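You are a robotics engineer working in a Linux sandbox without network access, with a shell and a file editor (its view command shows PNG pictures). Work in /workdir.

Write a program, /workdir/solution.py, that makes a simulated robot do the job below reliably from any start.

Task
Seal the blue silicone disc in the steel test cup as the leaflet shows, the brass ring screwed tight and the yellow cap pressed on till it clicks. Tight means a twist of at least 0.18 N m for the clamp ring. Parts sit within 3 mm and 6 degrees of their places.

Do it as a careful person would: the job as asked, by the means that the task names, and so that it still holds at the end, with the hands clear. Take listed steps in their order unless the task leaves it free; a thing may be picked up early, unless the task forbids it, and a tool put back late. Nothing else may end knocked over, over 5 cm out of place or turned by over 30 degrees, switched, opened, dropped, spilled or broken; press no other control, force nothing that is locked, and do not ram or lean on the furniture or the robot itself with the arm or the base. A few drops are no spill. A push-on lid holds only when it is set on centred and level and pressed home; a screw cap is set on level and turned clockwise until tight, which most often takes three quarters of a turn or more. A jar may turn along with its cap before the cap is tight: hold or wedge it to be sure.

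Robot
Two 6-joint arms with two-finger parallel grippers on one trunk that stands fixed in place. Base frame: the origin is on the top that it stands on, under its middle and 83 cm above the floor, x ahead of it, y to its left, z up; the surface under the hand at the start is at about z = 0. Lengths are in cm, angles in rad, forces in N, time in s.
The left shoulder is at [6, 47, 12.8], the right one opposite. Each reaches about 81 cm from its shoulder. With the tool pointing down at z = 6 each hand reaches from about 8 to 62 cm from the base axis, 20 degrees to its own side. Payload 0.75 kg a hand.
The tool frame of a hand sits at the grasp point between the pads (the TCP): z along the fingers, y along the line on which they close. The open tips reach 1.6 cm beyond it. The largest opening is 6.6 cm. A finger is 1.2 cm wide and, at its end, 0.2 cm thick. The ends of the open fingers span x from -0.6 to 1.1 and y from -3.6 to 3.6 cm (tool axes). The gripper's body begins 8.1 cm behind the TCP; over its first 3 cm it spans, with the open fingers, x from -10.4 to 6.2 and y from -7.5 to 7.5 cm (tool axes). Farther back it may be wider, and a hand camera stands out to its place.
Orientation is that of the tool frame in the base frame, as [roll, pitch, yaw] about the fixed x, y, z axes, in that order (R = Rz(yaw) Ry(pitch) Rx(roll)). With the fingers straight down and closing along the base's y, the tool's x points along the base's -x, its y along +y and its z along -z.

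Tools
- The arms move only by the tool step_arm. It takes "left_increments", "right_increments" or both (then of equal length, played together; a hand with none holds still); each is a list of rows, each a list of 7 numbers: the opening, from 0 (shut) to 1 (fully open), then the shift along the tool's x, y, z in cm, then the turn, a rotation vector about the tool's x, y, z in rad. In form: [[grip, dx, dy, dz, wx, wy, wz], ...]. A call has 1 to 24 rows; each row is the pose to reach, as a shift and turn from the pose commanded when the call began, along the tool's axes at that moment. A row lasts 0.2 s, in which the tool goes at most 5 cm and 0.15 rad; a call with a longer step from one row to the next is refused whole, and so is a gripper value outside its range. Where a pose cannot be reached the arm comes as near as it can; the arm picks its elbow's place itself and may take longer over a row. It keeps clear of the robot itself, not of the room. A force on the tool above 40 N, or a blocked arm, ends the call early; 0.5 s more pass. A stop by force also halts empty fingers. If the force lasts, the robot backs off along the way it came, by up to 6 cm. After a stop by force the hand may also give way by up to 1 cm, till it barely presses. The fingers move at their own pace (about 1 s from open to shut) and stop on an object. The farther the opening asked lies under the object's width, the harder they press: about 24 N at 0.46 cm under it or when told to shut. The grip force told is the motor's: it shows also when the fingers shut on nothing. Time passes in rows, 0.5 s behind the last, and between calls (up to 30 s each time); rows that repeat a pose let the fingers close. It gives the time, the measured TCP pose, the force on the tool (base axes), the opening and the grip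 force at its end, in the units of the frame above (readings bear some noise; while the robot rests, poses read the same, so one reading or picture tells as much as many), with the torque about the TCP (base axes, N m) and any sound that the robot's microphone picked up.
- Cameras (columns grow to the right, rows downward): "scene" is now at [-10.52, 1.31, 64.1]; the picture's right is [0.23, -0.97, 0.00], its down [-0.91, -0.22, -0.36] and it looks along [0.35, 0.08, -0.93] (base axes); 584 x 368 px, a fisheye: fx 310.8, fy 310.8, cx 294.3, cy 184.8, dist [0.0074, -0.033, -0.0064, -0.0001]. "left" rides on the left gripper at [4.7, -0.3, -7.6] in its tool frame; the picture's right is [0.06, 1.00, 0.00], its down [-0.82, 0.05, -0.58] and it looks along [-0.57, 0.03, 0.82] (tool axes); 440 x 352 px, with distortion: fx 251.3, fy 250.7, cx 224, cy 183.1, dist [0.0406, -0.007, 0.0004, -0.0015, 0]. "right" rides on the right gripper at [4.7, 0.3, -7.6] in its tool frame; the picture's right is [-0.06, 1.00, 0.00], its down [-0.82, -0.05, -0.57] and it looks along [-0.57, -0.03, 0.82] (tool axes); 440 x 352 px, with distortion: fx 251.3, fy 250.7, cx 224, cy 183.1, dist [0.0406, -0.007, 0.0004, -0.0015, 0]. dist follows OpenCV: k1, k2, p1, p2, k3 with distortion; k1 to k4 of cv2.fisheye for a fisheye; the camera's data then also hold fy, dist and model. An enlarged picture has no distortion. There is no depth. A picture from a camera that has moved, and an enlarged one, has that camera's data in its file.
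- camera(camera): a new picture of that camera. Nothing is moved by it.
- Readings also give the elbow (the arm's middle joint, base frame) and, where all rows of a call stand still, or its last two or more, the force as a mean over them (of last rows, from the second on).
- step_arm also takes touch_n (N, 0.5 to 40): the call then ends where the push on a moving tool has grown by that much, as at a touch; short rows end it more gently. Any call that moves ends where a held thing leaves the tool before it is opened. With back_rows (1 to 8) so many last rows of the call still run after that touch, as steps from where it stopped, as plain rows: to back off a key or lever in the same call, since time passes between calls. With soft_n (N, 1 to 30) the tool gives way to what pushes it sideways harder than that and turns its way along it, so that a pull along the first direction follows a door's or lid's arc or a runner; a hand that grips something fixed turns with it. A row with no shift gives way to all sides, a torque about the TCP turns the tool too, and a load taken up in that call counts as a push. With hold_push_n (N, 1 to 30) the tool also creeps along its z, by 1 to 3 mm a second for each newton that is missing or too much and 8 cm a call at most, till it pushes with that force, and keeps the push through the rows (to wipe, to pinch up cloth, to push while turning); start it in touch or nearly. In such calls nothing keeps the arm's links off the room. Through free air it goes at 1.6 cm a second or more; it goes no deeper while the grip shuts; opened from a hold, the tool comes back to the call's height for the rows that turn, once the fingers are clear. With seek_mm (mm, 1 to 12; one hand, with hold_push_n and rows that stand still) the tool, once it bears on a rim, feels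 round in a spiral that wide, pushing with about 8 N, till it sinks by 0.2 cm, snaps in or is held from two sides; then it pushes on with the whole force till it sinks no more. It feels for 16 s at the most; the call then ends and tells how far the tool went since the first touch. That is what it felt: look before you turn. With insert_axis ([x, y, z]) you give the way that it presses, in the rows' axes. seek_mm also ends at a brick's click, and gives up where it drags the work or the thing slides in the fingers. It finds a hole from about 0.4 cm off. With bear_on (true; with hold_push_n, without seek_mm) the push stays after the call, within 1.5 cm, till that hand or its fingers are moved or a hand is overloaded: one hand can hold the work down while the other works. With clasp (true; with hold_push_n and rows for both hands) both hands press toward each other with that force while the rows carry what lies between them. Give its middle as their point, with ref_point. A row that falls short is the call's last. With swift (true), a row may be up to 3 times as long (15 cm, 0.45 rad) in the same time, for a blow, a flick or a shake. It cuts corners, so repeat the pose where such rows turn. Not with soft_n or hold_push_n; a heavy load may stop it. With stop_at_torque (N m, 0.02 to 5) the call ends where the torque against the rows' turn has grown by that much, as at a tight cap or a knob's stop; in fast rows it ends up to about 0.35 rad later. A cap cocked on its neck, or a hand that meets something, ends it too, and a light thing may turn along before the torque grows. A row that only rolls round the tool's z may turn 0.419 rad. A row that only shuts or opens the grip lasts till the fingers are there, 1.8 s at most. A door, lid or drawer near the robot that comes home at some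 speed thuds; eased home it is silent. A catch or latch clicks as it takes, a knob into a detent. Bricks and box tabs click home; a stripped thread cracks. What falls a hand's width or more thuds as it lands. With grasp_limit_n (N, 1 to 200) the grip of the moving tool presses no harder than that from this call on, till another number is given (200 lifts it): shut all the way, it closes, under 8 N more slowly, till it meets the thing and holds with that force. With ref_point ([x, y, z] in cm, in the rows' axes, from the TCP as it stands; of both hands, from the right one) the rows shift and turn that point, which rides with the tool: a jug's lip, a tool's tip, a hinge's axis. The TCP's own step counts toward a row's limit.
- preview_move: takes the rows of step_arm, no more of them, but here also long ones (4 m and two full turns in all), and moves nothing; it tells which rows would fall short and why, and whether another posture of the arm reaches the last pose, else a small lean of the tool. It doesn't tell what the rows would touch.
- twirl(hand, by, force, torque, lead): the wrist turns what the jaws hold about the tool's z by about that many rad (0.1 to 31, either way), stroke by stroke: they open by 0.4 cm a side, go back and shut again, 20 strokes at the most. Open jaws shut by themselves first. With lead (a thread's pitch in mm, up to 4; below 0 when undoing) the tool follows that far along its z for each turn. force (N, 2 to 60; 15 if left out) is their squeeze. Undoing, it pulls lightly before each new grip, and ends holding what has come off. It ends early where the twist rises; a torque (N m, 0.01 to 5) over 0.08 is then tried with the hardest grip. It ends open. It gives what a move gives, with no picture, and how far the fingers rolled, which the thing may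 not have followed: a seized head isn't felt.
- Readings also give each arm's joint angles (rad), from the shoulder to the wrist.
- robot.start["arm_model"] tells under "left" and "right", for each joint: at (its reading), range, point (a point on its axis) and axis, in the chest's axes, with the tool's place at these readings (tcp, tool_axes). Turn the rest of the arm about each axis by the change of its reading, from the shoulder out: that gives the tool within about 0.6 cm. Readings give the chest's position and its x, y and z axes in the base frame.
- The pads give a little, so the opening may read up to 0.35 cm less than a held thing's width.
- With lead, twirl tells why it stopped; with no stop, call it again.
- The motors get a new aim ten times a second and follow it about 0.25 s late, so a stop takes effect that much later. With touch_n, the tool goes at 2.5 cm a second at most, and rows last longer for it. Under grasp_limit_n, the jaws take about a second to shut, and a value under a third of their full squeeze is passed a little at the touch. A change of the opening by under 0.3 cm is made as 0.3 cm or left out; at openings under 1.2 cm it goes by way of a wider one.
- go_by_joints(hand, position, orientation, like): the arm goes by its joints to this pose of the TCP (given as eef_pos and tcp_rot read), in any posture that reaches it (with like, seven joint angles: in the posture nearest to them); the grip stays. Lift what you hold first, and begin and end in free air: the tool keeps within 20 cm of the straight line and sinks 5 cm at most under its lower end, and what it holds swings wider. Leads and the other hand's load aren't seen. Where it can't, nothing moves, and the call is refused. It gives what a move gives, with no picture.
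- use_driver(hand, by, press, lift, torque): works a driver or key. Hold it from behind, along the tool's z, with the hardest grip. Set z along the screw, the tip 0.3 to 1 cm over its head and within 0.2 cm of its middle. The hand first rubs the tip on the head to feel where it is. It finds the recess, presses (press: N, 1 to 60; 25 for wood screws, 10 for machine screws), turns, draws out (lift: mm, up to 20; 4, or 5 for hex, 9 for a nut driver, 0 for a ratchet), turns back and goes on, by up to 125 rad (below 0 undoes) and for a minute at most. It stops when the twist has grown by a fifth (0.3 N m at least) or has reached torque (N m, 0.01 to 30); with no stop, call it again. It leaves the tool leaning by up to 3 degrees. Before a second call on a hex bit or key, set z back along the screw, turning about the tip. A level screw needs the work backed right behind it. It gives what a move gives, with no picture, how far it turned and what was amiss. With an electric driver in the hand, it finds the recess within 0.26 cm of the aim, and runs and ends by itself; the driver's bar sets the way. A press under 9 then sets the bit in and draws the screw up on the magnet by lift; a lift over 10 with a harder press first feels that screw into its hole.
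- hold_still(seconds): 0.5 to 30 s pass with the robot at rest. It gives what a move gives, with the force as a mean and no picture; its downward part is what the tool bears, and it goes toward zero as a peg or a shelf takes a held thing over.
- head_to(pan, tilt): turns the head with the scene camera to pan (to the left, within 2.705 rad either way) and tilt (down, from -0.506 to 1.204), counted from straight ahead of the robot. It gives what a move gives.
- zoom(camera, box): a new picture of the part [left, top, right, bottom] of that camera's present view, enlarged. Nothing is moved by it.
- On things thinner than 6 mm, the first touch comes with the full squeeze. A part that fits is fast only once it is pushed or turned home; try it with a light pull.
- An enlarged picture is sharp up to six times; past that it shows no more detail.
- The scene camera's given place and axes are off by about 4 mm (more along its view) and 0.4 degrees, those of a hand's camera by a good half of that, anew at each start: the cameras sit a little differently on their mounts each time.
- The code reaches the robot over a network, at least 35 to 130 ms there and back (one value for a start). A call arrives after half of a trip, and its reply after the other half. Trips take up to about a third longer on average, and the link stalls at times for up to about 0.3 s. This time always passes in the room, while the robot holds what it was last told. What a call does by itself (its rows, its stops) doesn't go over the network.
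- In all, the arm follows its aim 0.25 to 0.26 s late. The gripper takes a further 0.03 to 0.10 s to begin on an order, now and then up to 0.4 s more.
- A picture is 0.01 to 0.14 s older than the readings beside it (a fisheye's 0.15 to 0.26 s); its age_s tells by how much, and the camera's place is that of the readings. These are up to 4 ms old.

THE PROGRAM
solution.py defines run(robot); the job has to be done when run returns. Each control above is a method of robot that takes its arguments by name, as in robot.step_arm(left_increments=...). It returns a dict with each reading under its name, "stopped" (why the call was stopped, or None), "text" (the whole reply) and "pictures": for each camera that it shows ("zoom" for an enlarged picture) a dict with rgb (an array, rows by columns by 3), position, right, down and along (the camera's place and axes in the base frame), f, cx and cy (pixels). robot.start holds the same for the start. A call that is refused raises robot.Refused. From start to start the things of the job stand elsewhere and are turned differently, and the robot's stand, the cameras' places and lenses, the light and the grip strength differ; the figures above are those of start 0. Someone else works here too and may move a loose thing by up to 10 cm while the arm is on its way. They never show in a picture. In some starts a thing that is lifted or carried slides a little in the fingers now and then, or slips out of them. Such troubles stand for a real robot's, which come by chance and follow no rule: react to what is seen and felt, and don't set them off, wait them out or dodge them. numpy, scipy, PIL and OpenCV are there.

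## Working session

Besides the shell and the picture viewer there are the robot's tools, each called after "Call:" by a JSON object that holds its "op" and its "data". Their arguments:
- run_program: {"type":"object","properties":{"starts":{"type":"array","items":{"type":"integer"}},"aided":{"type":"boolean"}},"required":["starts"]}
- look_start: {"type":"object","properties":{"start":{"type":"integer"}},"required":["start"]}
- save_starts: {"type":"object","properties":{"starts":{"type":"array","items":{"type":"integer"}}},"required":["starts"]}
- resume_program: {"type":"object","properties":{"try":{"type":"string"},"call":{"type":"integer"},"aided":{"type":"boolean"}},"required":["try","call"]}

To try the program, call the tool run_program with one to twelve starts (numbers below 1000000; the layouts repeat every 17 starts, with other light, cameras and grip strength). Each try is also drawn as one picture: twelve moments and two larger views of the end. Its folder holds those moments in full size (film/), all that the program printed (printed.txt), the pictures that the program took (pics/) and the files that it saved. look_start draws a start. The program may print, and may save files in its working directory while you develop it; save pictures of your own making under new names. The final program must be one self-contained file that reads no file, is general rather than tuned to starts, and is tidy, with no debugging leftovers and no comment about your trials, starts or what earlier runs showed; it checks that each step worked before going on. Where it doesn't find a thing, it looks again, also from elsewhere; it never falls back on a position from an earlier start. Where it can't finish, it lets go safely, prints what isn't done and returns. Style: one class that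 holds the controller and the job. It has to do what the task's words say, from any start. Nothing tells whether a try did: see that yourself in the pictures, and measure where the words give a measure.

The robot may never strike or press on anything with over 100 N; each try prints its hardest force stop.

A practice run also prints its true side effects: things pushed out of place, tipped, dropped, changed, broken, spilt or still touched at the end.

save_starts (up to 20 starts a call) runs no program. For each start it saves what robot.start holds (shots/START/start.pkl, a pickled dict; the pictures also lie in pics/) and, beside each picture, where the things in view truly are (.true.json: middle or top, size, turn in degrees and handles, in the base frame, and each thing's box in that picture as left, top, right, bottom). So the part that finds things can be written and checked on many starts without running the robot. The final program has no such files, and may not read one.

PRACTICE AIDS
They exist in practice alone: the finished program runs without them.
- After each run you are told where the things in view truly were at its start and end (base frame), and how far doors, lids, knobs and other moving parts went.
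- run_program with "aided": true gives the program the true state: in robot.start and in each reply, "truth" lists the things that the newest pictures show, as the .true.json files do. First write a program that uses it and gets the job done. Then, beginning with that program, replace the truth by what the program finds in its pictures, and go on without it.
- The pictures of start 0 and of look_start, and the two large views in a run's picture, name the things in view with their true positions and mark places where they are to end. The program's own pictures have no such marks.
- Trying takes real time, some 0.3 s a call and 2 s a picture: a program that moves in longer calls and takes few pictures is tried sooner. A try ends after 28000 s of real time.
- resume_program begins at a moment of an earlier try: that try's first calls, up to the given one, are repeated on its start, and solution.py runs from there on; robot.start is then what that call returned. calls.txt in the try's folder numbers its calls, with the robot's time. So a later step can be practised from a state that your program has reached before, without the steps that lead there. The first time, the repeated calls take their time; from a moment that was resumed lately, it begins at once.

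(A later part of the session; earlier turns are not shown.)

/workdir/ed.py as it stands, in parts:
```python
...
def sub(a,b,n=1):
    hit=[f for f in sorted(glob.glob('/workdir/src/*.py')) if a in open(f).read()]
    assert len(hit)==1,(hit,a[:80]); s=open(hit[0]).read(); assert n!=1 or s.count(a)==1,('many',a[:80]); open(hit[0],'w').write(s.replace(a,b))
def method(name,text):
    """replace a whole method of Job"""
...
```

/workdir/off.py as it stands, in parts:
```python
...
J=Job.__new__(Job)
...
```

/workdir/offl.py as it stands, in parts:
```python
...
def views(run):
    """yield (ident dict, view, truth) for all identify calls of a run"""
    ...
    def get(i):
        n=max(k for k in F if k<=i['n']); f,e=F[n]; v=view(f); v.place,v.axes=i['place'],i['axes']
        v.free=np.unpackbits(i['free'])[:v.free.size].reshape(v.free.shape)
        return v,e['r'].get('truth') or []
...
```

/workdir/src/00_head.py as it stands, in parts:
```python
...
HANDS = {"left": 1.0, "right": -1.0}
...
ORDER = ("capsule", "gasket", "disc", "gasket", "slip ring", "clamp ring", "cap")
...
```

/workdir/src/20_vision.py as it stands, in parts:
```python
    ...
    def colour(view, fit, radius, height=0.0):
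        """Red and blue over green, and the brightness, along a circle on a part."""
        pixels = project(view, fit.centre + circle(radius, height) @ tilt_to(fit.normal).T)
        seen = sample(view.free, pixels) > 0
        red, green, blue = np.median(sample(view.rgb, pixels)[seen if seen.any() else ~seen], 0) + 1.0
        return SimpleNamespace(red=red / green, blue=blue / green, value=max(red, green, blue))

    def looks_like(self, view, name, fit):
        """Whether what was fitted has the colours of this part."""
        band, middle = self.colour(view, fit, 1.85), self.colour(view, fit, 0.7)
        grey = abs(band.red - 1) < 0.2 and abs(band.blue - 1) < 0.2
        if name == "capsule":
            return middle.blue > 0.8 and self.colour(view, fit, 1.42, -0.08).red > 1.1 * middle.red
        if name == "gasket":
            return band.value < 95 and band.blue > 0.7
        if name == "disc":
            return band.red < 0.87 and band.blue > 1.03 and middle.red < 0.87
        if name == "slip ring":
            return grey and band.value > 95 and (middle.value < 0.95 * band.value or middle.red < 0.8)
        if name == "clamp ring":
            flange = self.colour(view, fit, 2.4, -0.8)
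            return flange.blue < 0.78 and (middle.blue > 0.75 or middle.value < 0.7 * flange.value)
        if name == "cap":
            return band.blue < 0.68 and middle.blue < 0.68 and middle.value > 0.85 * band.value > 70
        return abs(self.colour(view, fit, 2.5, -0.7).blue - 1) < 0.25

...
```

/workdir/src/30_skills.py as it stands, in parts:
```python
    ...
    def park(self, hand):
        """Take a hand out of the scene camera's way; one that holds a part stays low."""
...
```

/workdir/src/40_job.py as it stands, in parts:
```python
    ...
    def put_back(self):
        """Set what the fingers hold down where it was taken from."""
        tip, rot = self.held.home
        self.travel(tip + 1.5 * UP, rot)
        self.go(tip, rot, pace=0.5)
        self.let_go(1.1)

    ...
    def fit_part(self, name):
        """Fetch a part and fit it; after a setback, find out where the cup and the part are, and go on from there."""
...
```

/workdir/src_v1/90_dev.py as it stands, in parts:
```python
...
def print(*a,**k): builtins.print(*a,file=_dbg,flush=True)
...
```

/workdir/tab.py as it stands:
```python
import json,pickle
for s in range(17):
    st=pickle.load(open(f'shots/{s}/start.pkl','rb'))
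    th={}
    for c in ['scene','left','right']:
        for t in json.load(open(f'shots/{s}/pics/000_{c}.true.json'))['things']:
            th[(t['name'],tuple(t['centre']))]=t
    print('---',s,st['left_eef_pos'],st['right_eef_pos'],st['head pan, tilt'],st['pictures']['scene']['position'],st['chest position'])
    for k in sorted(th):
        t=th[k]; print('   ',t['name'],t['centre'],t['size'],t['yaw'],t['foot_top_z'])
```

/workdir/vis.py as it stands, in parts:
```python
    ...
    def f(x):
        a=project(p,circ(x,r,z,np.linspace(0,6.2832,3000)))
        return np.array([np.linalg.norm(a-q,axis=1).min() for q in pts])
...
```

```bash
cd /workdir && cat src/40_job.py src/90_dev.py; cat mk.sh ev.sh lg.sh none.py
```

```text
    # --------------------------------------------------------------- the job

    def set_cup(self):
        """Find the cup, and move it if it stands where the hands can't both work on it."""
        cup = self.find_seat()
        if cup[0] > TRUNK_ROOM and np.hypot(cup[0] - SHOULDER[0], abs(cup[1]) + SHOULDER[1]) < self.reach:
            return
        if self.held:
            self.put_back()
            self.survey(0)
        spot = self.free_spot(cup)
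        self.use("left" if cup[1] > 0 else "right")
        try:
            self.visit_seat()
            self.pick(self.seat_model()[0], self.seat)
            spot += self.offset[self.hand]
            self.travel(spot + (self.tip()[2] - self.seat[2] + 2.5) * UP)
            self.see_held()
            rot = self.upright()
            self.go(spot - rot @ (self.held.centre - TIP) - 0.3 * UP, rot, pace=0.6)
        except RuntimeError:
            if self.held:
                self.put_back()
            raise
        finally:
            self.cup, self.seat, self.tiles = None, None, []
        self.let_go(1.2)
        self.find_seat()

    def fetch(self, name):
        place = self.find_part(name)
        self.use("left" if place[1] > 0 else "right")
        if self.seat is None:
            self.visit_seat()
        self.spent.append(place)
        self.pick(name, place + self.offset[self.hand])
        self.lifted = True

    def put_back(self):
        """Set what the fingers hold down where it was taken from."""
        tip, rot = self.held.home
        self.travel(tip + 1.5 * UP, rot)
        self.go(tip, rot, pace=0.5)
        self.let_go(1.1)

    def inspect(self, name):
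        """Look at the cup: the fit of this part in or on it, and whether it lies square in its place."""
        height = FITTED[len(self.stack)] + PARTS["cup"].height - self.seat_model()[2]
        self.grip[self.hand] = 1.0
        self.travel(self.seat + (2.2 + max(height, 0.0)) * UP)
        if name in ("clamp ring", "cap"):
            part = self.see(name, self.seat + (height + 0.3) * UP, UP, (0.5, 0.3, 0.08))[1]
            part.seated = part.found and part.normal[2] > np.cos(0.06) and part.centre[2] < self.seat[2] + height + 0.9
            return part
        view, _ = self.see_seat(self.seat, (0.3, 0.1, 0.01), EDGES["cup"][:1] + EDGES["cup"][3:])
        place, whole = self.seat + height * UP, view.free
        rim = self.colour(view, SimpleNamespace(centre=self.seat, normal=UP), 2.31)
        if height < 0:
            self.hide_all_but_mouth(view, self.seat)
        part = self.identify(view, name, place, UP, (0.05, 0.08, 0.03), HOLE if name == "gasket" else None)
        miss = part.centre - place
        part.seated = part.found and np.hypot(*miss[:2]) < 0.25 and abs(miss[2]) < 0.3 and part.normal[2] > np.cos(0.09)
        print("INSPECT", part.seated, "%.2f" % (self.colour(view, part, 1.85).value / rim.value))
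        if name == "gasket":
            part.seated &= self.colour(view, part, 1.85).value < 0.55 * rim.value
        if part.seated:
            return part
        view.free = whole
        part = self.identify(view, name, self.seat + 0.2 * UP, UP, (0.6, 0.4, 0.15))
        part.seated = False
        return part

    def coax(self, name, fit):
        """Push a part that has lodged on the cup's rim to the middle, by closing the fingers round it."""
        way = (fit.centre - self.seat)[:2] * 1.0 - fit.normal[:2]
        rot = turn(-np.arctan(way[0] / way[1]) * UP) @ DOWN
        self.go(self.seat + 1.5 * UP, rot)
        self.go(self.seat + 0.15 * UP, rot, pace=0.5)
        self.settle(self.seat + 0.15 * UP, 0.06, 0.08)
        self.jaws(PARTS[name].width, 3.0, rows=6)
        self.jaws(STROKE, rows=2)

    def drop_in(self, name):
        if self.held:
            self.align(0.15 if PARTS[name].height < 1 else -0.7, 0.07)
            self.let_go()
        for _ in range(3):
            fit = self.inspect(name)
            if fit.seated:
                return
            if not fit.found:
                break
            self.coax(name, fit)
        raise RuntimeError(f"the {name} doesn't lie in its place")

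    def take_ring(self, centre):
        """Wind the wrist back over the clamp ring and take it by its collar; returns its fit."""
        self.go(centre + 0.2 * UP, pace=0.6)
        self.roll(self.hand, -2.9)
        fit = self.see("clamp ring", centre, UP, (0.3, 0.15, 0.02))[1]
        if not fit.found:
            raise RuntimeError("the clamp ring is not on the cup")
        rot = self.tool(self.hand)[1]
        rot = tilt_to(-rot[:, 2]).T @ rot
        goal = fit.centre + rot @ [0.45, 0.0, 0.6]
        self.go(goal, rot, pace=0.5)
        self.settle(goal, 0.1, 0.15)
        self.jaws(0.0)
        return fit

    def leave_ring(self):
        """Let go of the clamp ring; returns where its top is."""
        self.press(self.hand, 0.0, rows=2)
        self.jaws(5.8)
        self.held = None
        place, rot = self.tool(self.hand)
        self.go(self.tip() + 1.0 * UP, pace=0.6)
        return place + rot[:, 2] * (TIP[2] - 0.8)

    def is_tight(self, running):
        """Bear down so that the table holds the cup, turn on a little and read the twist beyond the running one."""
        twists = []
        for force in (17.0, 22.0, 24.0):
            self.press(self.hand, force)
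            self.roll(self.hand, min(self.joints(self.hand)[5] + 0.14, 3.04), 0.05)
            twists.append(self.state[self.hand + "_wrist_torque"][2] - running)
            print("CONFIRM", twists[-1], running, self.state[self.hand + "_force"])
            if len(twists) > 1 and max(twists) > TIGHT + 0.1:
                break
        return max(twists) > TIGHT + 0.05

    def screw_on(self, name):
        if self.held:
            self.align(0.4, 0.07)
            self.set_down(0.85)
        fit = self.inspect(name)
        if not fit.seated:
            raise RuntimeError("the clamp ring doesn't sit level on the cup")
        self.grip[self.hand] = 5.8 / STROKE
        self.take_ring(fit.centre)
        running = []
        for _ in range(12):
            self.press(self.hand, 12.0)
            start = self.joints(self.hand)[5]
            reply = self.roll(self.hand, 2.6, 0.25, stop_at_torque=0.12)
            twist = self.feel("wrist_torque")[2]
            print("STROKE", self.joints(self.hand)[5] - start, twist, self.state[self.hand + "_force"])
            if not reply["stopped"] and twist < min(running, default=0.15) + 0.1:
                running.append(twist)
            elif self.is_tight(min(running, default=0.15)):
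                break
            print("RING over rim", self.take_ring(self.leave_ring()).centre - self.seat)
        else:
            self.leave_ring()
            raise RuntimeError("the clamp ring doesn't come tight")
        top = self.leave_ring()
        self.go(top + 2.2 * UP, pace=1.0)
        self.go(top + 2.2 * UP, DOWN)
        fit = self.see(name, top, UP, (0.3, 0.15, 0.015))[1]
        print("RING over rim", fit.centre - self.seat)
        if not fit.found or fit.normal[2] < np.cos(0.06):
            raise RuntimeError("the clamp ring doesn't sit level")
        self.seat, self.cup = fit.centre, fit.centre - self.offset[self.hand]

    def press_on(self, name):
        if self.held:
            self.align(0.3, 0.08)
            self.set_down(0.7)
        self.heard = ""
        fit = self.inspect(name)
        print("CAP", fit.centre - self.seat)
        if not fit.seated:
            raise RuntimeError("the cap doesn't sit level on the ring")
        self.jaws(1.5)
        self.go(fit.centre + 0.4 * UP, DOWN, pace=0.8)
        self.settle(fit.centre + 0.4 * UP, 0.1, 0.15)
        self.go(fit.centre - 0.1 * UP, DOWN, pace=0.3)
        for force in (8.0, 13.0, 18.0, 22.0, 25.0):
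            self.press(self.hand, force)
            print("PRESS", self.state[self.hand + "_force"], self.heard)
            if self.heard:
                break
        self.press(self.hand, 0.0, rows=2)
        self.go(fit.centre + 1.0 * UP, pace=0.8)
        print("CAP", self.inspect(name).centre - self.seat)
        if not self.heard:
            raise RuntimeError("the cap doesn't click")

    def fit_part(self, name):
        """Fetch a part and fit it; after a setback, find out where the cup and the part are, and go on from there."""
        self.lifted = False
        for _ in range(10):
            try:
                if self.held:
                    self.see_held()
                if self.cup is None:
                    self.set_cup()
                if self.lifted and self.seat is None:
                    self.visit_seat()
                if not self.held and not (self.lifted and self.inspect(name).found):
                    self.fetch(name)
                {"clamp ring": self.screw_on, "cap": self.press_on}.get(name, self.drop_in)(name)
                self.stack.append(name)
                return
            except RuntimeError as setback:
                print("SETBACK", setback)
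                reason, self.tiles = setback, []
                if self.held is None:
                    self.jaws(STROKE)
        raise reason

    def run(self):
        try:
            for name in ORDER:
                self.fit_part(name)
        except (RuntimeError, self.robot.Refused) as reason:
            print(f"Not fitted: {', '.join(ORDER[len(self.stack):])} ({reason}).")
            if self.held:
                self.put_back()
        for hand in HANDS:
            self.park(hand)

import pickle,builtins,base64
RESUME=None
_dbg=open('dbg.txt','w')
def print(*a,**k): builtins.print(*a,file=_dbg,flush=True)
np.set_printoptions(suppress=True,precision=2,linewidth=200)
class Dev(Job):
    def __init__(s,robot):
        s.log=[]; s.n=0; s.truth={}
        s.states={}; s.idents=[]
        if RESUME:
            s.__dict__.update(pickle.loads(base64.b64decode(RESUME))); s.robot=robot; s.tiles=[]
            if 'left_eef_pos' in robot.start: s.state=robot.start
        else: super().__init__(robot)
        s.note(robot.start,'start',{})
    def note(s,r,name,kw):
        for t in r.get('truth',[]) or []: s.truth[t['name']]=t
        s.log.append(dict(n=s.n,name=name,kw=kw,cmd=dict(s.aim),r={k:v for k,v in r.items() if k!='pictures'},pics={c:{k:v for k,v in p.items() if k!='rgb'} for c,p in r.get('pictures',{}).items()}))
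    def call(s,name,**kw):
        s.states[s.n]=pickle.dumps({k:({a:b for a,b in v.items() if a!='pictures'} if k=='state' else v) for k,v in s.__dict__.items() if k not in('robot','log','states','truth','idents','tiles')})
        r=super().call(name,**kw); s.n+=1; s.note(r,name,kw)
        if r.get('stopped'): print(s.n,'STOPPED',r['stopped'])
        return r
    def save(s):
        pickle.dump(s.log,open('log.pkl','wb')); pickle.dump(s.states,open('states.pkl','wb')); pickle.dump(s.idents,open('idents.pkl','wb'))
    def tr(s,*names):
        T=next(e['r']['truth'] for e in s.log[::-1] if e['r'].get('truth')) if any(e['r'].get('truth') for e in s.log) else []
        return [(t['name'],t['centre'],t.get('yaw'),t.get('tilt')) for t in T if any(n in t['name'] for n in names)]
    def identify(s,view,name,centre,normal,spreads,edges=None):
        fit=super().identify(view,name,centre,normal,spreads,edges); p,R=s.tool(s.hand)
        print(s.n,f'{s.state["time"]:.0f}s',name,'OK' if fit.found else 'NO','q%.2f s%.2f'%(fit.quality,fit.seen),'tool',R.T@(fit.centre-p)-TIP,'tilt',np.degrees(fit.normal[:2]).round(1),'at',fit.centre,'d',fit.centre-centre)
        s.idents.append(dict(n=s.n,name=name,centre=centre,normal=normal,spreads=spreads,edges=edges,fit=fit,place=view.place,axes=view.axes,free=np.packbits(view.free),hand=s.hand))
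        im=np.clip(view.rgb,0,255).astype(np.uint8); im[view.free==0]=im[view.free==0]*0.8+[0,30,0]
        P,_=s.rims(edges or EDGES[name],view,fit.centre,fit.normal,48)
        for u,w in project(view,fit.centre+P@tilt_to(fit.normal).T): cv2.circle(im,(int(round(u)),int(round(w))),0,(255,0,0),-1)
        cv2.imwrite(f'v{s.n:03d}_{name[:4]}.jpg',im[...,::-1],[1,90])
        return fit
    def find(s,name,*a):
        c=super().find(name,*a); print(s.n,'FIND',name,c); return c
    def free_spot(s,*a):
        c=super().free_spot(*a); print(s.n,'SPOT',c); return c
    def feel(s,reading,count=3):
        v=super().feel(reading,count)
        if 'finger' in reading: print(s.n,' feel %.2f'%v)
        return v
    def jaws(s,o,f=200.,rows=1):
        super().jaws(o,f,rows)
        if o<4.3 : print(s.n,' jaws',round(o,2),f,'->',s.state[s.hand+'_opening'],s.state[s.hand+'_finger_force'])
    def fit_part(s,name):
        print(s.n,'=====',name); super().fit_part(name); print('TRUTH',s.tr('cup',name[:4]))
def run(robot):
    j=Dev(robot)
    try: main(j)
    finally: j.save()
def main(j): j.run()
#!/bin/bash
# mk.sh exp.py [runs/DIR call] : development build (with the controller's state of that moment for resume_program)
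cd /workdir; cat src/[0-8]*.py src/90_dev.py $1 > solution.py
if [ -n "$2" ]; then python3 - "$2" "$3" <<'P'
import sys,pickle,base64
s=open('solution.py').read(); b=pickle.load(open(sys.argv[1]+'/states.pkl','rb'))[int(sys.argv[2])]
open('solution.py','w').write(s.replace('RESUME=None','RESUME=%r'%base64.b64encode(b)))
P
fi
python3 -m py_compile solution.py
#!/bin/bash
# ev.sh RUN : key events of all starts of a run
for d in runs/$1_start*; do echo "## $d"; ./lg.sh ${d#runs/} | grep -E "${P:-SETBACK|Not fitted|INSPECT False|CONFIRM|PRESS|CAP|STOPPED|=====}" | sed -E 's/^([0-9]+) ===== /@\1 /' | tr '\n' ';' | fold -w 3000; echo; done
#!/bin/bash
# lg.sh run [from to]: compact log
sed -E 's/\[ +/[/g; s/ +\]/]/g; s/  +/ /g; s/; the commanded pose.*//; s/ at \[[^]]*\] d / d/; s/np.float64//g; s/([0-9]\.[0-9]{2})[0-9]+/\1/g' runs/$1/dbg.txt | awk -v a=${2:-0} -v b=${3:-9999} '{ if ($1 ~ /^[0-9]+$/) n=$1; if (n>=a && n<=b) print }' | cut -c1-${W:-170}
```

View /workdir/start0/pics/000_scene.png

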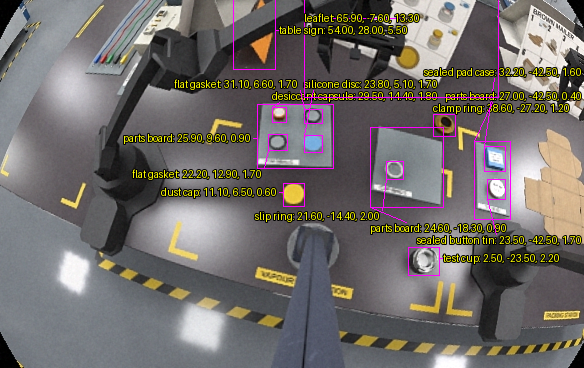

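```bash
cd /workdir && cat ed.py offl.py; ls runs | tail -20; cat mont.py; python3 tab.py | head -60
```

```text
import glob
def sub(a,b,n=1):
    hit=[f for f in sorted(glob.glob('/workdir/src/*.py')) if a in open(f).read()]
    assert len(hit)==1,(hit,a[:80]); s=open(hit[0]).read(); assert n!=1 or s.count(a)==1,('many',a[:80]); open(hit[0],'w').write(s.replace(a,b))
def method(name,text):
    """replace a whole method of Job"""
    import re
    for f in sorted(glob.glob('/workdir/src/[0-8]*.py')):
        s=open(f).read(); m=re.search(r'(    @staticmethod\n)?    def %s\(.*?(?=\n    (def |@|# ---)|\Z)'%name,s,re.S)
        if m:
            t=text.strip('\n')+'\n' if text else ''
            s=s[:m.start()]+t+s[m.end()+(0 if text else 1):]
            if m.end()==len(m.string) and not f.endswith('40_job.py'): s=s.rstrip('\n')+'\n\n'
            open(f,'w').write(s); return
    raise KeyError(name)
from off import *
import os,re
def views(run):
    """yield (ident dict, view, truth) for all identify calls of a run"""
    I=pickle.load(open(run+'/idents.pkl','rb')); L=pickle.load(open(run+'/log.pkl','rb'))
    files=sorted(glob.glob(run+'/pics/*_zoom.png')); Z=[e for e in L if e['name']=='zoom']
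    assert len(files)==len(Z),(len(files),len(Z))
    F={e['n']:(f,e) for f,e in zip(files,Z)}
    def get(i):
        n=max(k for k in F if k<=i['n']); f,e=F[n]; v=view(f); v.place,v.axes=i['place'],i['axes']
        v.free=np.unpackbits(i['free'])[:v.free.size].reshape(v.free.shape)
        return v,e['r'].get('truth') or []
    return I,get
039_start33
040_start22
040_start28
041_start22
042_start22
043_start22
044_start22
045_start17
045_start19
045_start22
045_start28
046_start18
046_start20
046_start21
046_start23
046_start24
047_start18
047_start19
047_start22
047_start23
import sys
from PIL import Image, ImageDraw
def mont(files,out,cols=3,scale=1.0):
    ims=[Image.open(f).convert('RGB') for f in files]
    ims=[i.resize((int(i.width*scale),int(i.height*scale)),Image.LANCZOS) for i in ims]
    w=max(i.width for i in ims);h=max(i.height for i in ims)
    rows=(len(ims)+cols-1)//cols
    m=Image.new('RGB',(w*min(cols,len(ims)),h*rows))
    d=ImageDraw.Draw(m)
    for k,i in enumerate(ims):
        m.paste(i,((k%cols)*w,(k//cols)*h)); d.text(((k%cols)*w+3,(k//cols)*h+3),files[k].split('/')[-1][:-4],fill=(255,0,255))
    m.save(out)
if __name__=='__main__':
    mont(sys.argv[4:],sys.argv[1],int(sys.argv[2]),float(sys.argv[3]))
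--- 0 [28.8, -0.11, 21.78] [26.03, -40.38, 35.17] [0.234, 1.201] [-10.52   1.31  64.1 ] [0.0, -0.01, 12.79]
    clamp ring [38.6, -27.2, 1.2] [5.8, 5.8, 2.3] -127.0 [0.0, 2.3]
    desiccant capsule [29.5, 14.4, 1.8] [3.0, 3.0, 2.0] -78.0 [0.8, 2.8]
    dust cap [11.1, 6.5, 0.6] [4.6, 4.6, 1.2] -108.0 [0.0, 1.2]
    flat gasket [22.2, 12.9, 1.7] [4.2, 4.2, 0.2] -78.0 [1.6, 1.8]
    flat gasket [31.1, 6.6, 1.7] [4.2, 4.2, 0.2] -78.0 [1.6, 1.8]
    leaflet [65.9, -7.6, 13.3] [42.0, 19.3, 26.5] -106.0 [0.0, 26.5]
    parts board [24.6, -18.3, 0.9] [17.0, 17.0, 1.8] -89.0 [0.0, 1.8]
    parts board [25.9, 9.6, 0.9] [17.0, 17.0, 1.8] -78.0 [0.0, 1.8]
    parts board [27.0, -42.5, 0.4] [11.0, 19.0, 0.8] -90.0 [0.0, 0.8]
    sealed button tin [23.5, -42.5, 1.7] [4.8, 4.8, 1.7] -97.0 [0.8, 2.5]
    sealed pad case [32.2, -42.5, 1.6] [5.4, 5.4, 1.6] -86.0 [0.8, 2.4]
    silicone disc [23.8, 5.1, 1.7] [4.2, 4.2, 0.2] -78.0 [1.6, 1.8]
    slip ring [21.6, -14.4, 2.0] [4.2, 4.2, 0.7] -89.0 [1.6, 2.3]
    table sign [54.0, 28.0, 5.5] [20.0, 9.0, 11.0] -174.0 [0.0, 11.0]
    test cup [2.5, -23.5, 2.2] [5.4, 5.4, 4.4] -140.0 [0.0, 4.4]
--- 1 [32.07, 14.95, 24.53] [33.44, -11.05, 25.41] [0.138, 1.0] [-9.03  0.96 65.37] [0.01, -0.0, 12.8]
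    clamp ring [27.8, -20.3, 2.0] [5.8, 5.8, 2.3] -98.0 [0.8, 3.1]
    desiccant capsule [30.1, 24.3, 1.8] [3.0, 3.0, 2.0] -97.0 [0.8, 2.8]
    dust cap [14.8, -29.0, 1.0] [4.6, 4.6, 1.2] -149.0 [-0.2, 2.2]
    flat gasket [22.6, 25.2, 1.7] [4.2, 4.2, 0.2] -97.0 [1.6, 1.8]
    flat gasket [29.1, 16.4, 1.7] [4.2, 4.2, 0.2] -97.0 [1.6, 1.8]
    leaflet [67.3, -6.1, 13.3] [42.0, 19.3, 26.5] -102.0 [0.0, 26.5]
    parts board [24.0, -19.9, 0.9] [17.0, 17.0, 1.8] -97.0 [0.0, 1.8]
    parts board [25.1, 20.9, 0.9] [17.0, 17.0, 1.8] -97.0 [0.0, 1.8]
    parts board [27.0, -42.5, 0.4] [11.0, 19.0, 0.8] -90.0 [0.0, 0.8]
    sealed button tin [23.5, -42.5, 1.7] [4.8, 4.8, 1.7] -97.0 [0.8, 2.5]
    sealed pad case [32.2, -42.5, 1.6] [5.4, 5.4, 1.6] -86.0 [0.8, 2.4]
    silicone disc [21.6, 17.3, 1.7] [4.2, 4.2, 0.2] -97.0 [1.6, 1.8]
    slip ring [21.5, -15.6, 2.0] [4.2, 4.2, 0.7] -97.0 [1.6, 2.3]
    table sign [54.0, 28.0, 5.5] [20.0, 9.0, 11.0] -174.0 [0.0, 11.0]
    test cup [22.9, -5.2, 2.2] [5.4, 5.4, 4.4] -177.0 [0.0, 4.4]
    wiring chart [65.0, 42.7, 17.6] [42.0, 15.5, 35.2] 180.0 [0.0, 35.2]
--- 2 [30.85, 17.33, 26.25] [26.92, -10.35, 27.21] [-0.391, 1.201] [-10.79  -2.15  64.1 ] [-0.01, -0.01, 12.8]
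    clamp ring [27.7, -30.7, 1.8] [5.8, 5.8, 2.3] 91.0 [0.0, 3.6]
    desiccant capsule [31.2, 24.9, 1.8] [3.0, 3.0, 2.0] -103.0 [0.8, 2.8]
    dust cap [8.0, -9.7, 0.6] [4.6, 4.6, 1.2] -115.0 [0.0, 1.2]
    flat gasket [23.9, 26.6, 1.7] [4.2, 4.2, 0.2] -103.0 [1.6, 1.8]
    flat gasket [29.4, 17.1, 1.7] [4.2, 4.2, 0.2] -103.0 [1.6, 1.8]
    parts board [22.9, -21.0, 0.9] [17.0, 17.0, 1.8] -98.0 [0.0, 1.8]
    parts board [25.9, 22.0, 0.9] [17.0, 17.0, 1.8] -103.0 [0.0, 1.8]
    parts board [27.0, -42.5, 0.4] [11.0, 19.0, 0.8] -90.0 [0.0, 0.8]
    sealed button tin [23.5, -42.5, 1.7] [4.8, 4.8, 1.7] -97.0 [0.8, 2.5]
    sealed pad case [32.2, -42.5, 1.6] [5.4, 5.4, 1.6] -86.0 [0.8, 2.4]
    silicone disc [22.1, 18.8, 1.7] [4.2, 4.2, 0.2] -103.0 [1.6, 1.8]
    slip ring [20.5, -16.6, 2.0] [4.2, 4.2, 0.7] -98.0 [1.6, 2.3]
    table sign [54.0, 28.0, 5.5] [20.0, 9.0, 11.0] -174.0 [0.0, 11.0]
    test cup [22.3, -0.8, 2.2] [5.4, 5.4, 4.4] -104.0 [0.0, 4.4]
    wiring chart [65.0, 42.8, 17.6] [42.0, 15.5, 35.2] -180.0 [0.0, 35.2]
--- 3 [35.9, 21.38, 21.95] [33.76, -9.81, 21.85] [0.173, 1.037] [-9.3   1.17 65.12] [-0.01, -0.02, 12.8]
    clamp ring [29.6, -29.9, 1.6] [5.8, 5.8, 2.3] 29.0 [-0.2, 3.3]
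    desiccant capsule [30.0, 17.7, 1.8] [3.0, 3.0, 2.0] -88.0 [0.8, 2.8]
    dust cap [10.3, 2.2, 0.6] [4.6, 4.6, 1.2] -56.0 [0.0, 1.2]
    flat gasket [22.5, 17.5, 1.7] [4.2, 4.2, 0.2] -88.0 [1.6, 1.8]
    flat gasket [30.2, 9.7, 1.7] [4.2, 4.2, 0.2] -88.0 [1.6, 1.8]
    leaflet [71.8, -11.6, 13.3] [42.0, 19.3, 26.5] -104.0 [0.0, 26.5]
    parts board [20.2, -20.4, 0.9] [17.0, 17.0, 1.8] -100.0 [0.0, 1.8]
    parts board [25.6, 13.6, 0.9] [17.0, 17.0, 1.8] -88.0 [0.0, 1.8]
    parts board [27.0, -42.5, 0.4] [11.0, 19.0, 0.8] -90.0 [0.0, 0.8]
    sealed button tin [23.5, -42.5, 1.7] [4.8, 4.8, 1.7] -97.0 [0.8, 2.5]Traceback (most recent call last):
  File "/workdir/tab.py", line 10, in <module>
    t=th[k]; print('   ',t['name'],t['centre'],t['size'],t['yaw'],t['foot_top_z'])
             ~~~~~^^^^^^^^^^^^^^^^^^^^^^^^^^^^^^^^^^^^^^^^^^^^^^^^^^^^^^^^^^^^^^^^
BrokenPipeError: [Errno 32] Broken pipe
```

```bash
cd /workdir && cat off.py; cat > c1.py <<'E'
from offl import *
import sys
for run in sorted(glob.glob('runs/04[567]_start*')):
    try: I,get=views(run)
    except Exception as e: print(run,e); continue
    for i in I:
        if i['name']=='cap':
            v,T=get(i); f=i['fit']
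            b,m=J.colour(v,f,1.85),J.colour(v,f,0.7)
            t=[(x['centre'],x.get('tilt')) for x in T if 'dust' in x['name']]
            print(run[5:],i['n'],f.found,'q%.2f'%f.quality,'band %.2f %.2f %d mid %.2f %.2f %d'%(b.red,b.blue,b.value,m.red,m.blue,m.value),t)
E
python3 c1.py | cut -c1-150 | head -90
```

```text
import sys,glob,json,pickle,numpy as np,cv2
from PIL import Image
import vis
src=''.join(open(f).read() for f in sorted(glob.glob('/workdir/src/[0-8]*.py')))
exec(compile(src,'src','exec'))
J=Job.__new__(Job)
def view(f):
    p=vis.load(f); v=J.prepare(p); v.raw=p['rgb']; return v
def draw(v,edges,c,n,S=2,col=(255,0,0),im=None):
    if im is None: im=cv2.resize(v.raw,None,fx=S,fy=S,interpolation=cv2.INTER_CUBIC)
    P,_=J.rims(edges,v,c,n)
    for u,w in project(v,c+P@tilt_to(n).T): cv2.circle(im,(int((u+.5)*S),int((w+.5)*S)),1,col,-1)
    return im
def sheet(ims,out='pics/a.png',cols=4):
    h=max(i.shape[0] for i in ims);w=max(i.shape[1] for i in ims); m=np.zeros((h*((len(ims)+cols-1)//cols),w*min(cols,len(ims)),3),np.uint8)
    for k,i in enumerate(ims): m[k//cols*h:k//cols*h+i.shape[0],k%cols*w:k%cols*w+i.shape[1]]=i
    Image.fromarray(m).save(out)
np.set_printoptions(suppress=True,precision=3,linewidth=200)
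045_start17 596 True q0.70 band 1.21 0.30 255 mid 1.24 0.27 237 [([11.1, 6.5, 0.6], 0)]
045_start17 598 True q0.76 band 1.24 0.27 209 mid 1.24 0.25 209 [([11.1, 6.5, 0.6], 0)]
045_start17 600 True q0.79 band 1.25 0.25 176 mid 1.25 0.24 178 [([11.1, 6.5, 0.6], 0)]
045_start17 603 True q0.83 band 1.24 0.25 198 mid 1.26 0.26 192 [([11.1, 6.5, 0.6], 0)]
045_start17 606 True q0.78 band 1.26 0.25 159 mid 1.28 0.25 154 [([11.0, 6.4, 1.1], 0)]
045_start17 612 True q0.83 band 1.27 0.24 152 mid 1.28 0.25 149 [([17.9, -5.7, 8.3], 1)]
045_start17 620 True q0.74 band 1.27 0.25 157 mid 1.28 0.25 153 [([20.9, -5.9, 9.8], 1)]
045_start17 622 True q0.81 band 1.27 0.25 159 mid 1.28 0.24 154 [([18.1, -5.7, 7.6], 1)]
045_start17 631 True q0.72 band 1.27 0.25 166 mid 1.28 0.25 162 [([20.5, -6.0, 9.6], 1)]
045_start17 633 True q0.81 band 1.27 0.25 155 mid 1.28 0.25 150 [([18.1, -5.7, 7.7], 1)]
045_start17 642 True q0.73 band 1.28 0.25 151 mid 1.28 0.25 147 [([20.2, -6.0, 9.4], 2)]
045_start17 644 True q0.84 band 1.27 0.25 156 mid 1.28 0.25 153 [([18.0, -5.5, 8.0], 1)]
045_start17 652 True q0.75 band 1.27 0.25 154 mid 1.28 0.24 151 [([20.2, -5.9, 9.6], 2)]
045_start17 654 True q0.81 band 1.27 0.24 156 mid 1.28 0.25 151 [([18.1, -5.6, 7.8], 1)]
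045_start17 662 True q0.75 band 1.27 0.25 158 mid 1.28 0.25 154 [([20.3, -5.8, 9.4], 1)]
045_start17 664 True q0.78 band 1.27 0.25 148 mid 1.28 0.24 145 [([18.2, -5.9, 8.1], 0)]
045_start17 669 True q0.74 band 1.27 0.25 150 mid 1.28 0.25 146 [([18.3, -5.8, 6.7], 1)]
045_start17 676 True q0.74 band 1.27 0.25 151 mid 1.27 0.25 147 [([18.2, -5.8, 6.6], 1)]
045_start17 683 True q0.64 band 1.24 0.26 186 mid 1.24 0.25 188 [([18.2, -5.8, 5.7], 0)]
045_start17 693 True q0.67 band 1.24 0.27 197 mid 1.24 0.25 197 [([18.2, -5.7, 5.6], 0)]
045_start19 445 True q0.70 band 1.15 0.39 249 mid 1.17 0.32 233 [([8.0, -9.7, 0.6], 0)]
045_start19 447 True q0.69 band 1.18 0.29 197 mid 1.19 0.28 188 [([8.0, -9.7, 0.6], 0)]
045_start19 449 True q0.73 band 1.18 0.28 180 mid 1.19 0.28 182 [([8.0, -9.7, 0.6], 0)]
045_start19 451 True q0.79 band 1.19 0.28 187 mid 1.19 0.28 182 [([8.0, -9.7, 0.6], 0)]
045_start19 454 True q0.82 band 1.20 0.27 183 mid 1.21 0.28 173 [([8.0, -9.6, 1.2], 0)]
045_start19 460 True q0.72 band 1.20 0.26 167 mid 1.21 0.29 164 [([21.9, -0.5, 8.7], 0)]
045_start19 468 True q0.66 band 1.21 0.26 152 mid 1.21 0.28 152 [([23.4, -0.6, 10.6], 1)]
045_start19 470 True q0.69 band 1.21 0.26 153 mid 1.21 0.27 150 [([22.4, -0.5, 8.2], 0)]
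045_start19 474 True q0.63 band 1.21 0.26 171 mid 1.21 0.28 162 [([22.3, -0.7, 6.7], 1)]
045_start19 481 True q0.63 band 1.18 0.29 203 mid 1.18 0.28 205 [([22.3, -0.7, 5.7], 0)]
045_start19 491 True q0.57 band 1.18 0.29 194 mid 1.19 0.28 201 [([22.3, -0.7, 5.6], 0)]
046_start18 478 False q0.69 band 1.09 0.41 181 mid 1.10 0.27 151 [([14.8, -29.0, 1.0], 11)]
046_start18 478 False q0.49 band 1.10 0.41 180 mid 1.10 0.26 149 [([14.8, -29.0, 1.0], 11)]
046_start18 488 False q0.69 band 1.08 0.42 181 mid 1.11 0.30 150 [([14.8, -29.0, 1.0], 11)]
046_start18 488 False q0.49 band 1.09 0.42 181 mid 1.11 0.27 150 [([14.8, -29.0, 1.0], 11)]
046_start18 498 True q0.70 band 1.09 0.45 194 mid 1.10 0.40 165 [([14.8, -29.0, 1.0], 11)]
046_start18 500 True q0.73 band 1.10 0.39 158 mid 1.10 0.35 164 [([14.8, -29.0, 1.0], 11)]
046_start18 502 True q0.77 band 1.09 0.39 157 mid 1.10 0.36 156 [([14.8, -29.0, 1.0], 11)]
046_start18 504 True q0.82 band 1.09 0.40 155 mid 1.09 0.38 139 [([14.8, -29.0, 1.0], 11)]
046_start18 507 True q0.87 band 1.10 0.40 142 mid 1.09 0.39 127 [([14.9, -29.1, 1.5], 11)]
046_start18 513 False q0.14 band 0.99 1.06 59 mid 1.06 0.53 73 [([22.4, -10.5, 1.2], 163)]
046_start18 513 False q0.24 band 0.99 1.05 59 mid 0.77 0.87 49 [([22.4, -10.5, 1.2], 163)]
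046_start18 516 False q0.21 band 1.18 0.48 86 mid 0.57 1.35 50 [([22.4, -10.5, 1.2], 163)]
046_start18 524 False q0.38 band 1.19 0.35 116 mid 1.13 0.28 141 [([22.4, -10.5, 1.2], 163)]
046_start18 524 True q0.66 band 1.17 0.32 122 mid 1.14 0.28 138 [([22.4, -10.5, 1.2], 163)]
046_start18 526 False q0.55 band 1.22 0.20 96 mid 1.15 0.21 130 [([22.4, -10.5, 1.2], 163)]
046_start18 526 False q0.55 band 1.22 0.19 96 mid 1.15 0.20 130 [([22.4, -10.5, 1.2], 163)]
046_start18 530 False q0.23 band 1.09 0.61 73 mid 0.56 1.37 48 [([22.4, -10.5, 1.2], 163)]
046_start18 538 False q0.39 band 1.20 0.36 127 mid 1.13 0.28 152 [([22.4, -10.5, 1.2], 163)]
046_start18 538 True q0.65 band 1.15 0.34 130 mid 1.13 0.27 151 [([22.4, -10.5, 1.2], 163)]
046_start18 540 False q0.55 band 1.23 0.20 98 mid 1.16 0.21 128 [([22.4, -10.5, 1.2], 163)]
046_start18 540 False q0.55 band 1.24 0.19 97 mid 1.16 0.21 128 [([22.4, -10.5, 1.2], 163)]
046_start18 544 False q0.20 band 1.07 0.61 70 mid 0.57 1.36 45 [([22.4, -10.5, 1.2], 163)]
046_start18 552 False q0.41 band 1.19 0.34 128 mid 1.13 0.30 150 [([22.4, -10.5, 1.2], 163)]
046_start18 552 True q0.65 band 1.16 0.33 132 mid 1.13 0.29 149 [([22.4, -10.5, 1.2], 163)]
046_start18 554 False q0.55 band 1.24 0.21 103 mid 1.15 0.20 137 [([22.4, -10.5, 1.2], 163)]
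046_start18 554 False q0.55 band 1.23 0.21 103 mid 1.15 0.20 137 [([22.4, -10.5, 1.2], 163)]
046_start18 558 False q0.23 band 1.22 0.50 84 mid 0.57 1.39 53 [([22.4, -10.5, 1.2], 163)]
046_start18 566 False q0.37 band 1.20 0.34 126 mid 1.13 0.28 150 [([22.4, -10.5, 1.2], 163)]
046_start18 566 True q0.66 band 1.16 0.32 130 mid 1.14 0.28 149 [([22.4, -10.5, 1.2], 163)]
046_start18 568 False q0.55 band 1.22 0.21 107 mid 1.14 0.22 141 [([22.4, -10.5, 1.2], 163)]
046_start18 568 False q0.55 band 1.22 0.21 107 mid 1.15 0.22 141 [([22.4, -10.5, 1.2], 163)]
046_start18 572 False q0.22 band 1.13 0.57 75 mid 0.56 1.36 44 [([22.4, -10.5, 1.2], 163)]
046_start18 580 False q0.41 band 1.17 0.34 112 mid 1.14 0.27 135 [([22.4, -10.5, 1.2], 163)]
046_start18 580 True q0.66 band 1.16 0.32 117 mid 1.14 0.26 133 [([22.4, -10.5, 1.2], 163)]
046_start18 582 False q0.58 band 1.19 0.20 100 mid 1.16 0.24 130 [([22.4, -10.5, 1.2], 163)]
046_start18 582 False q0.57 band 1.19 0.20 100 mid 1.16 0.24 130 [([22.4, -10.5, 1.2], 163)]
046_start18 586 False q0.19 band 1.13 0.60 73 mid 0.55 1.35 44 [([22.4, -10.5, 1.2], 163)]
046_start18 594 False q0.39 band 1.20 0.35 126 mid 1.13 0.29 151 [([22.4, -10.5, 1.2], 163)]
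046_start18 594 True q0.65 band 1.17 0.33 131 mid 1.13 0.28 149 [([22.4, -10.5, 1.2], 163)]
046_start18 596 False q0.55 band 1.20 0.18 92 mid 1.15 0.20 125 [([22.4, -10.5, 1.2], 163)]
046_start18 596 False q0.55 band 1.19 0.18 92 mid 1.15 0.20 125 [([22.4, -10.5, 1.2], 163)]
runs/047_start18 (57, 0)
runs/047_start19 (63, 0)
runs/047_start22 (61, 0)
runs/047_start23 (54, 0)
```

```bash
cd /workdir && cat > x.py <<'E'
from ed import *
sub("return band.blue < 0.68 and middle.blue < 0.68 and middle.value > 0.85 * band.value > 70","return band.blue < 0.68 and middle.blue < 0.68 and middle.value > max(0.7 * band.value, 70)")
method('run','''
    def run(self):
        try:
            for name in ORDER:
                self.fit_part(name)
        except (RuntimeError, self.robot.Refused) as reason:
            print(f"Not fitted: {', '.join(ORDER[len(self.stack):])} ({reason}).")
        try:
            if self.held:
                self.put_back()
            for hand in HANDS:
                self.park(hand)
        except (RuntimeError, self.robot.Refused) as reason:
            print(f"The hands are not parked ({reason}).")
''')
E
python3 x.py && ./mk.sh none.py
```

```text
(no output)
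```

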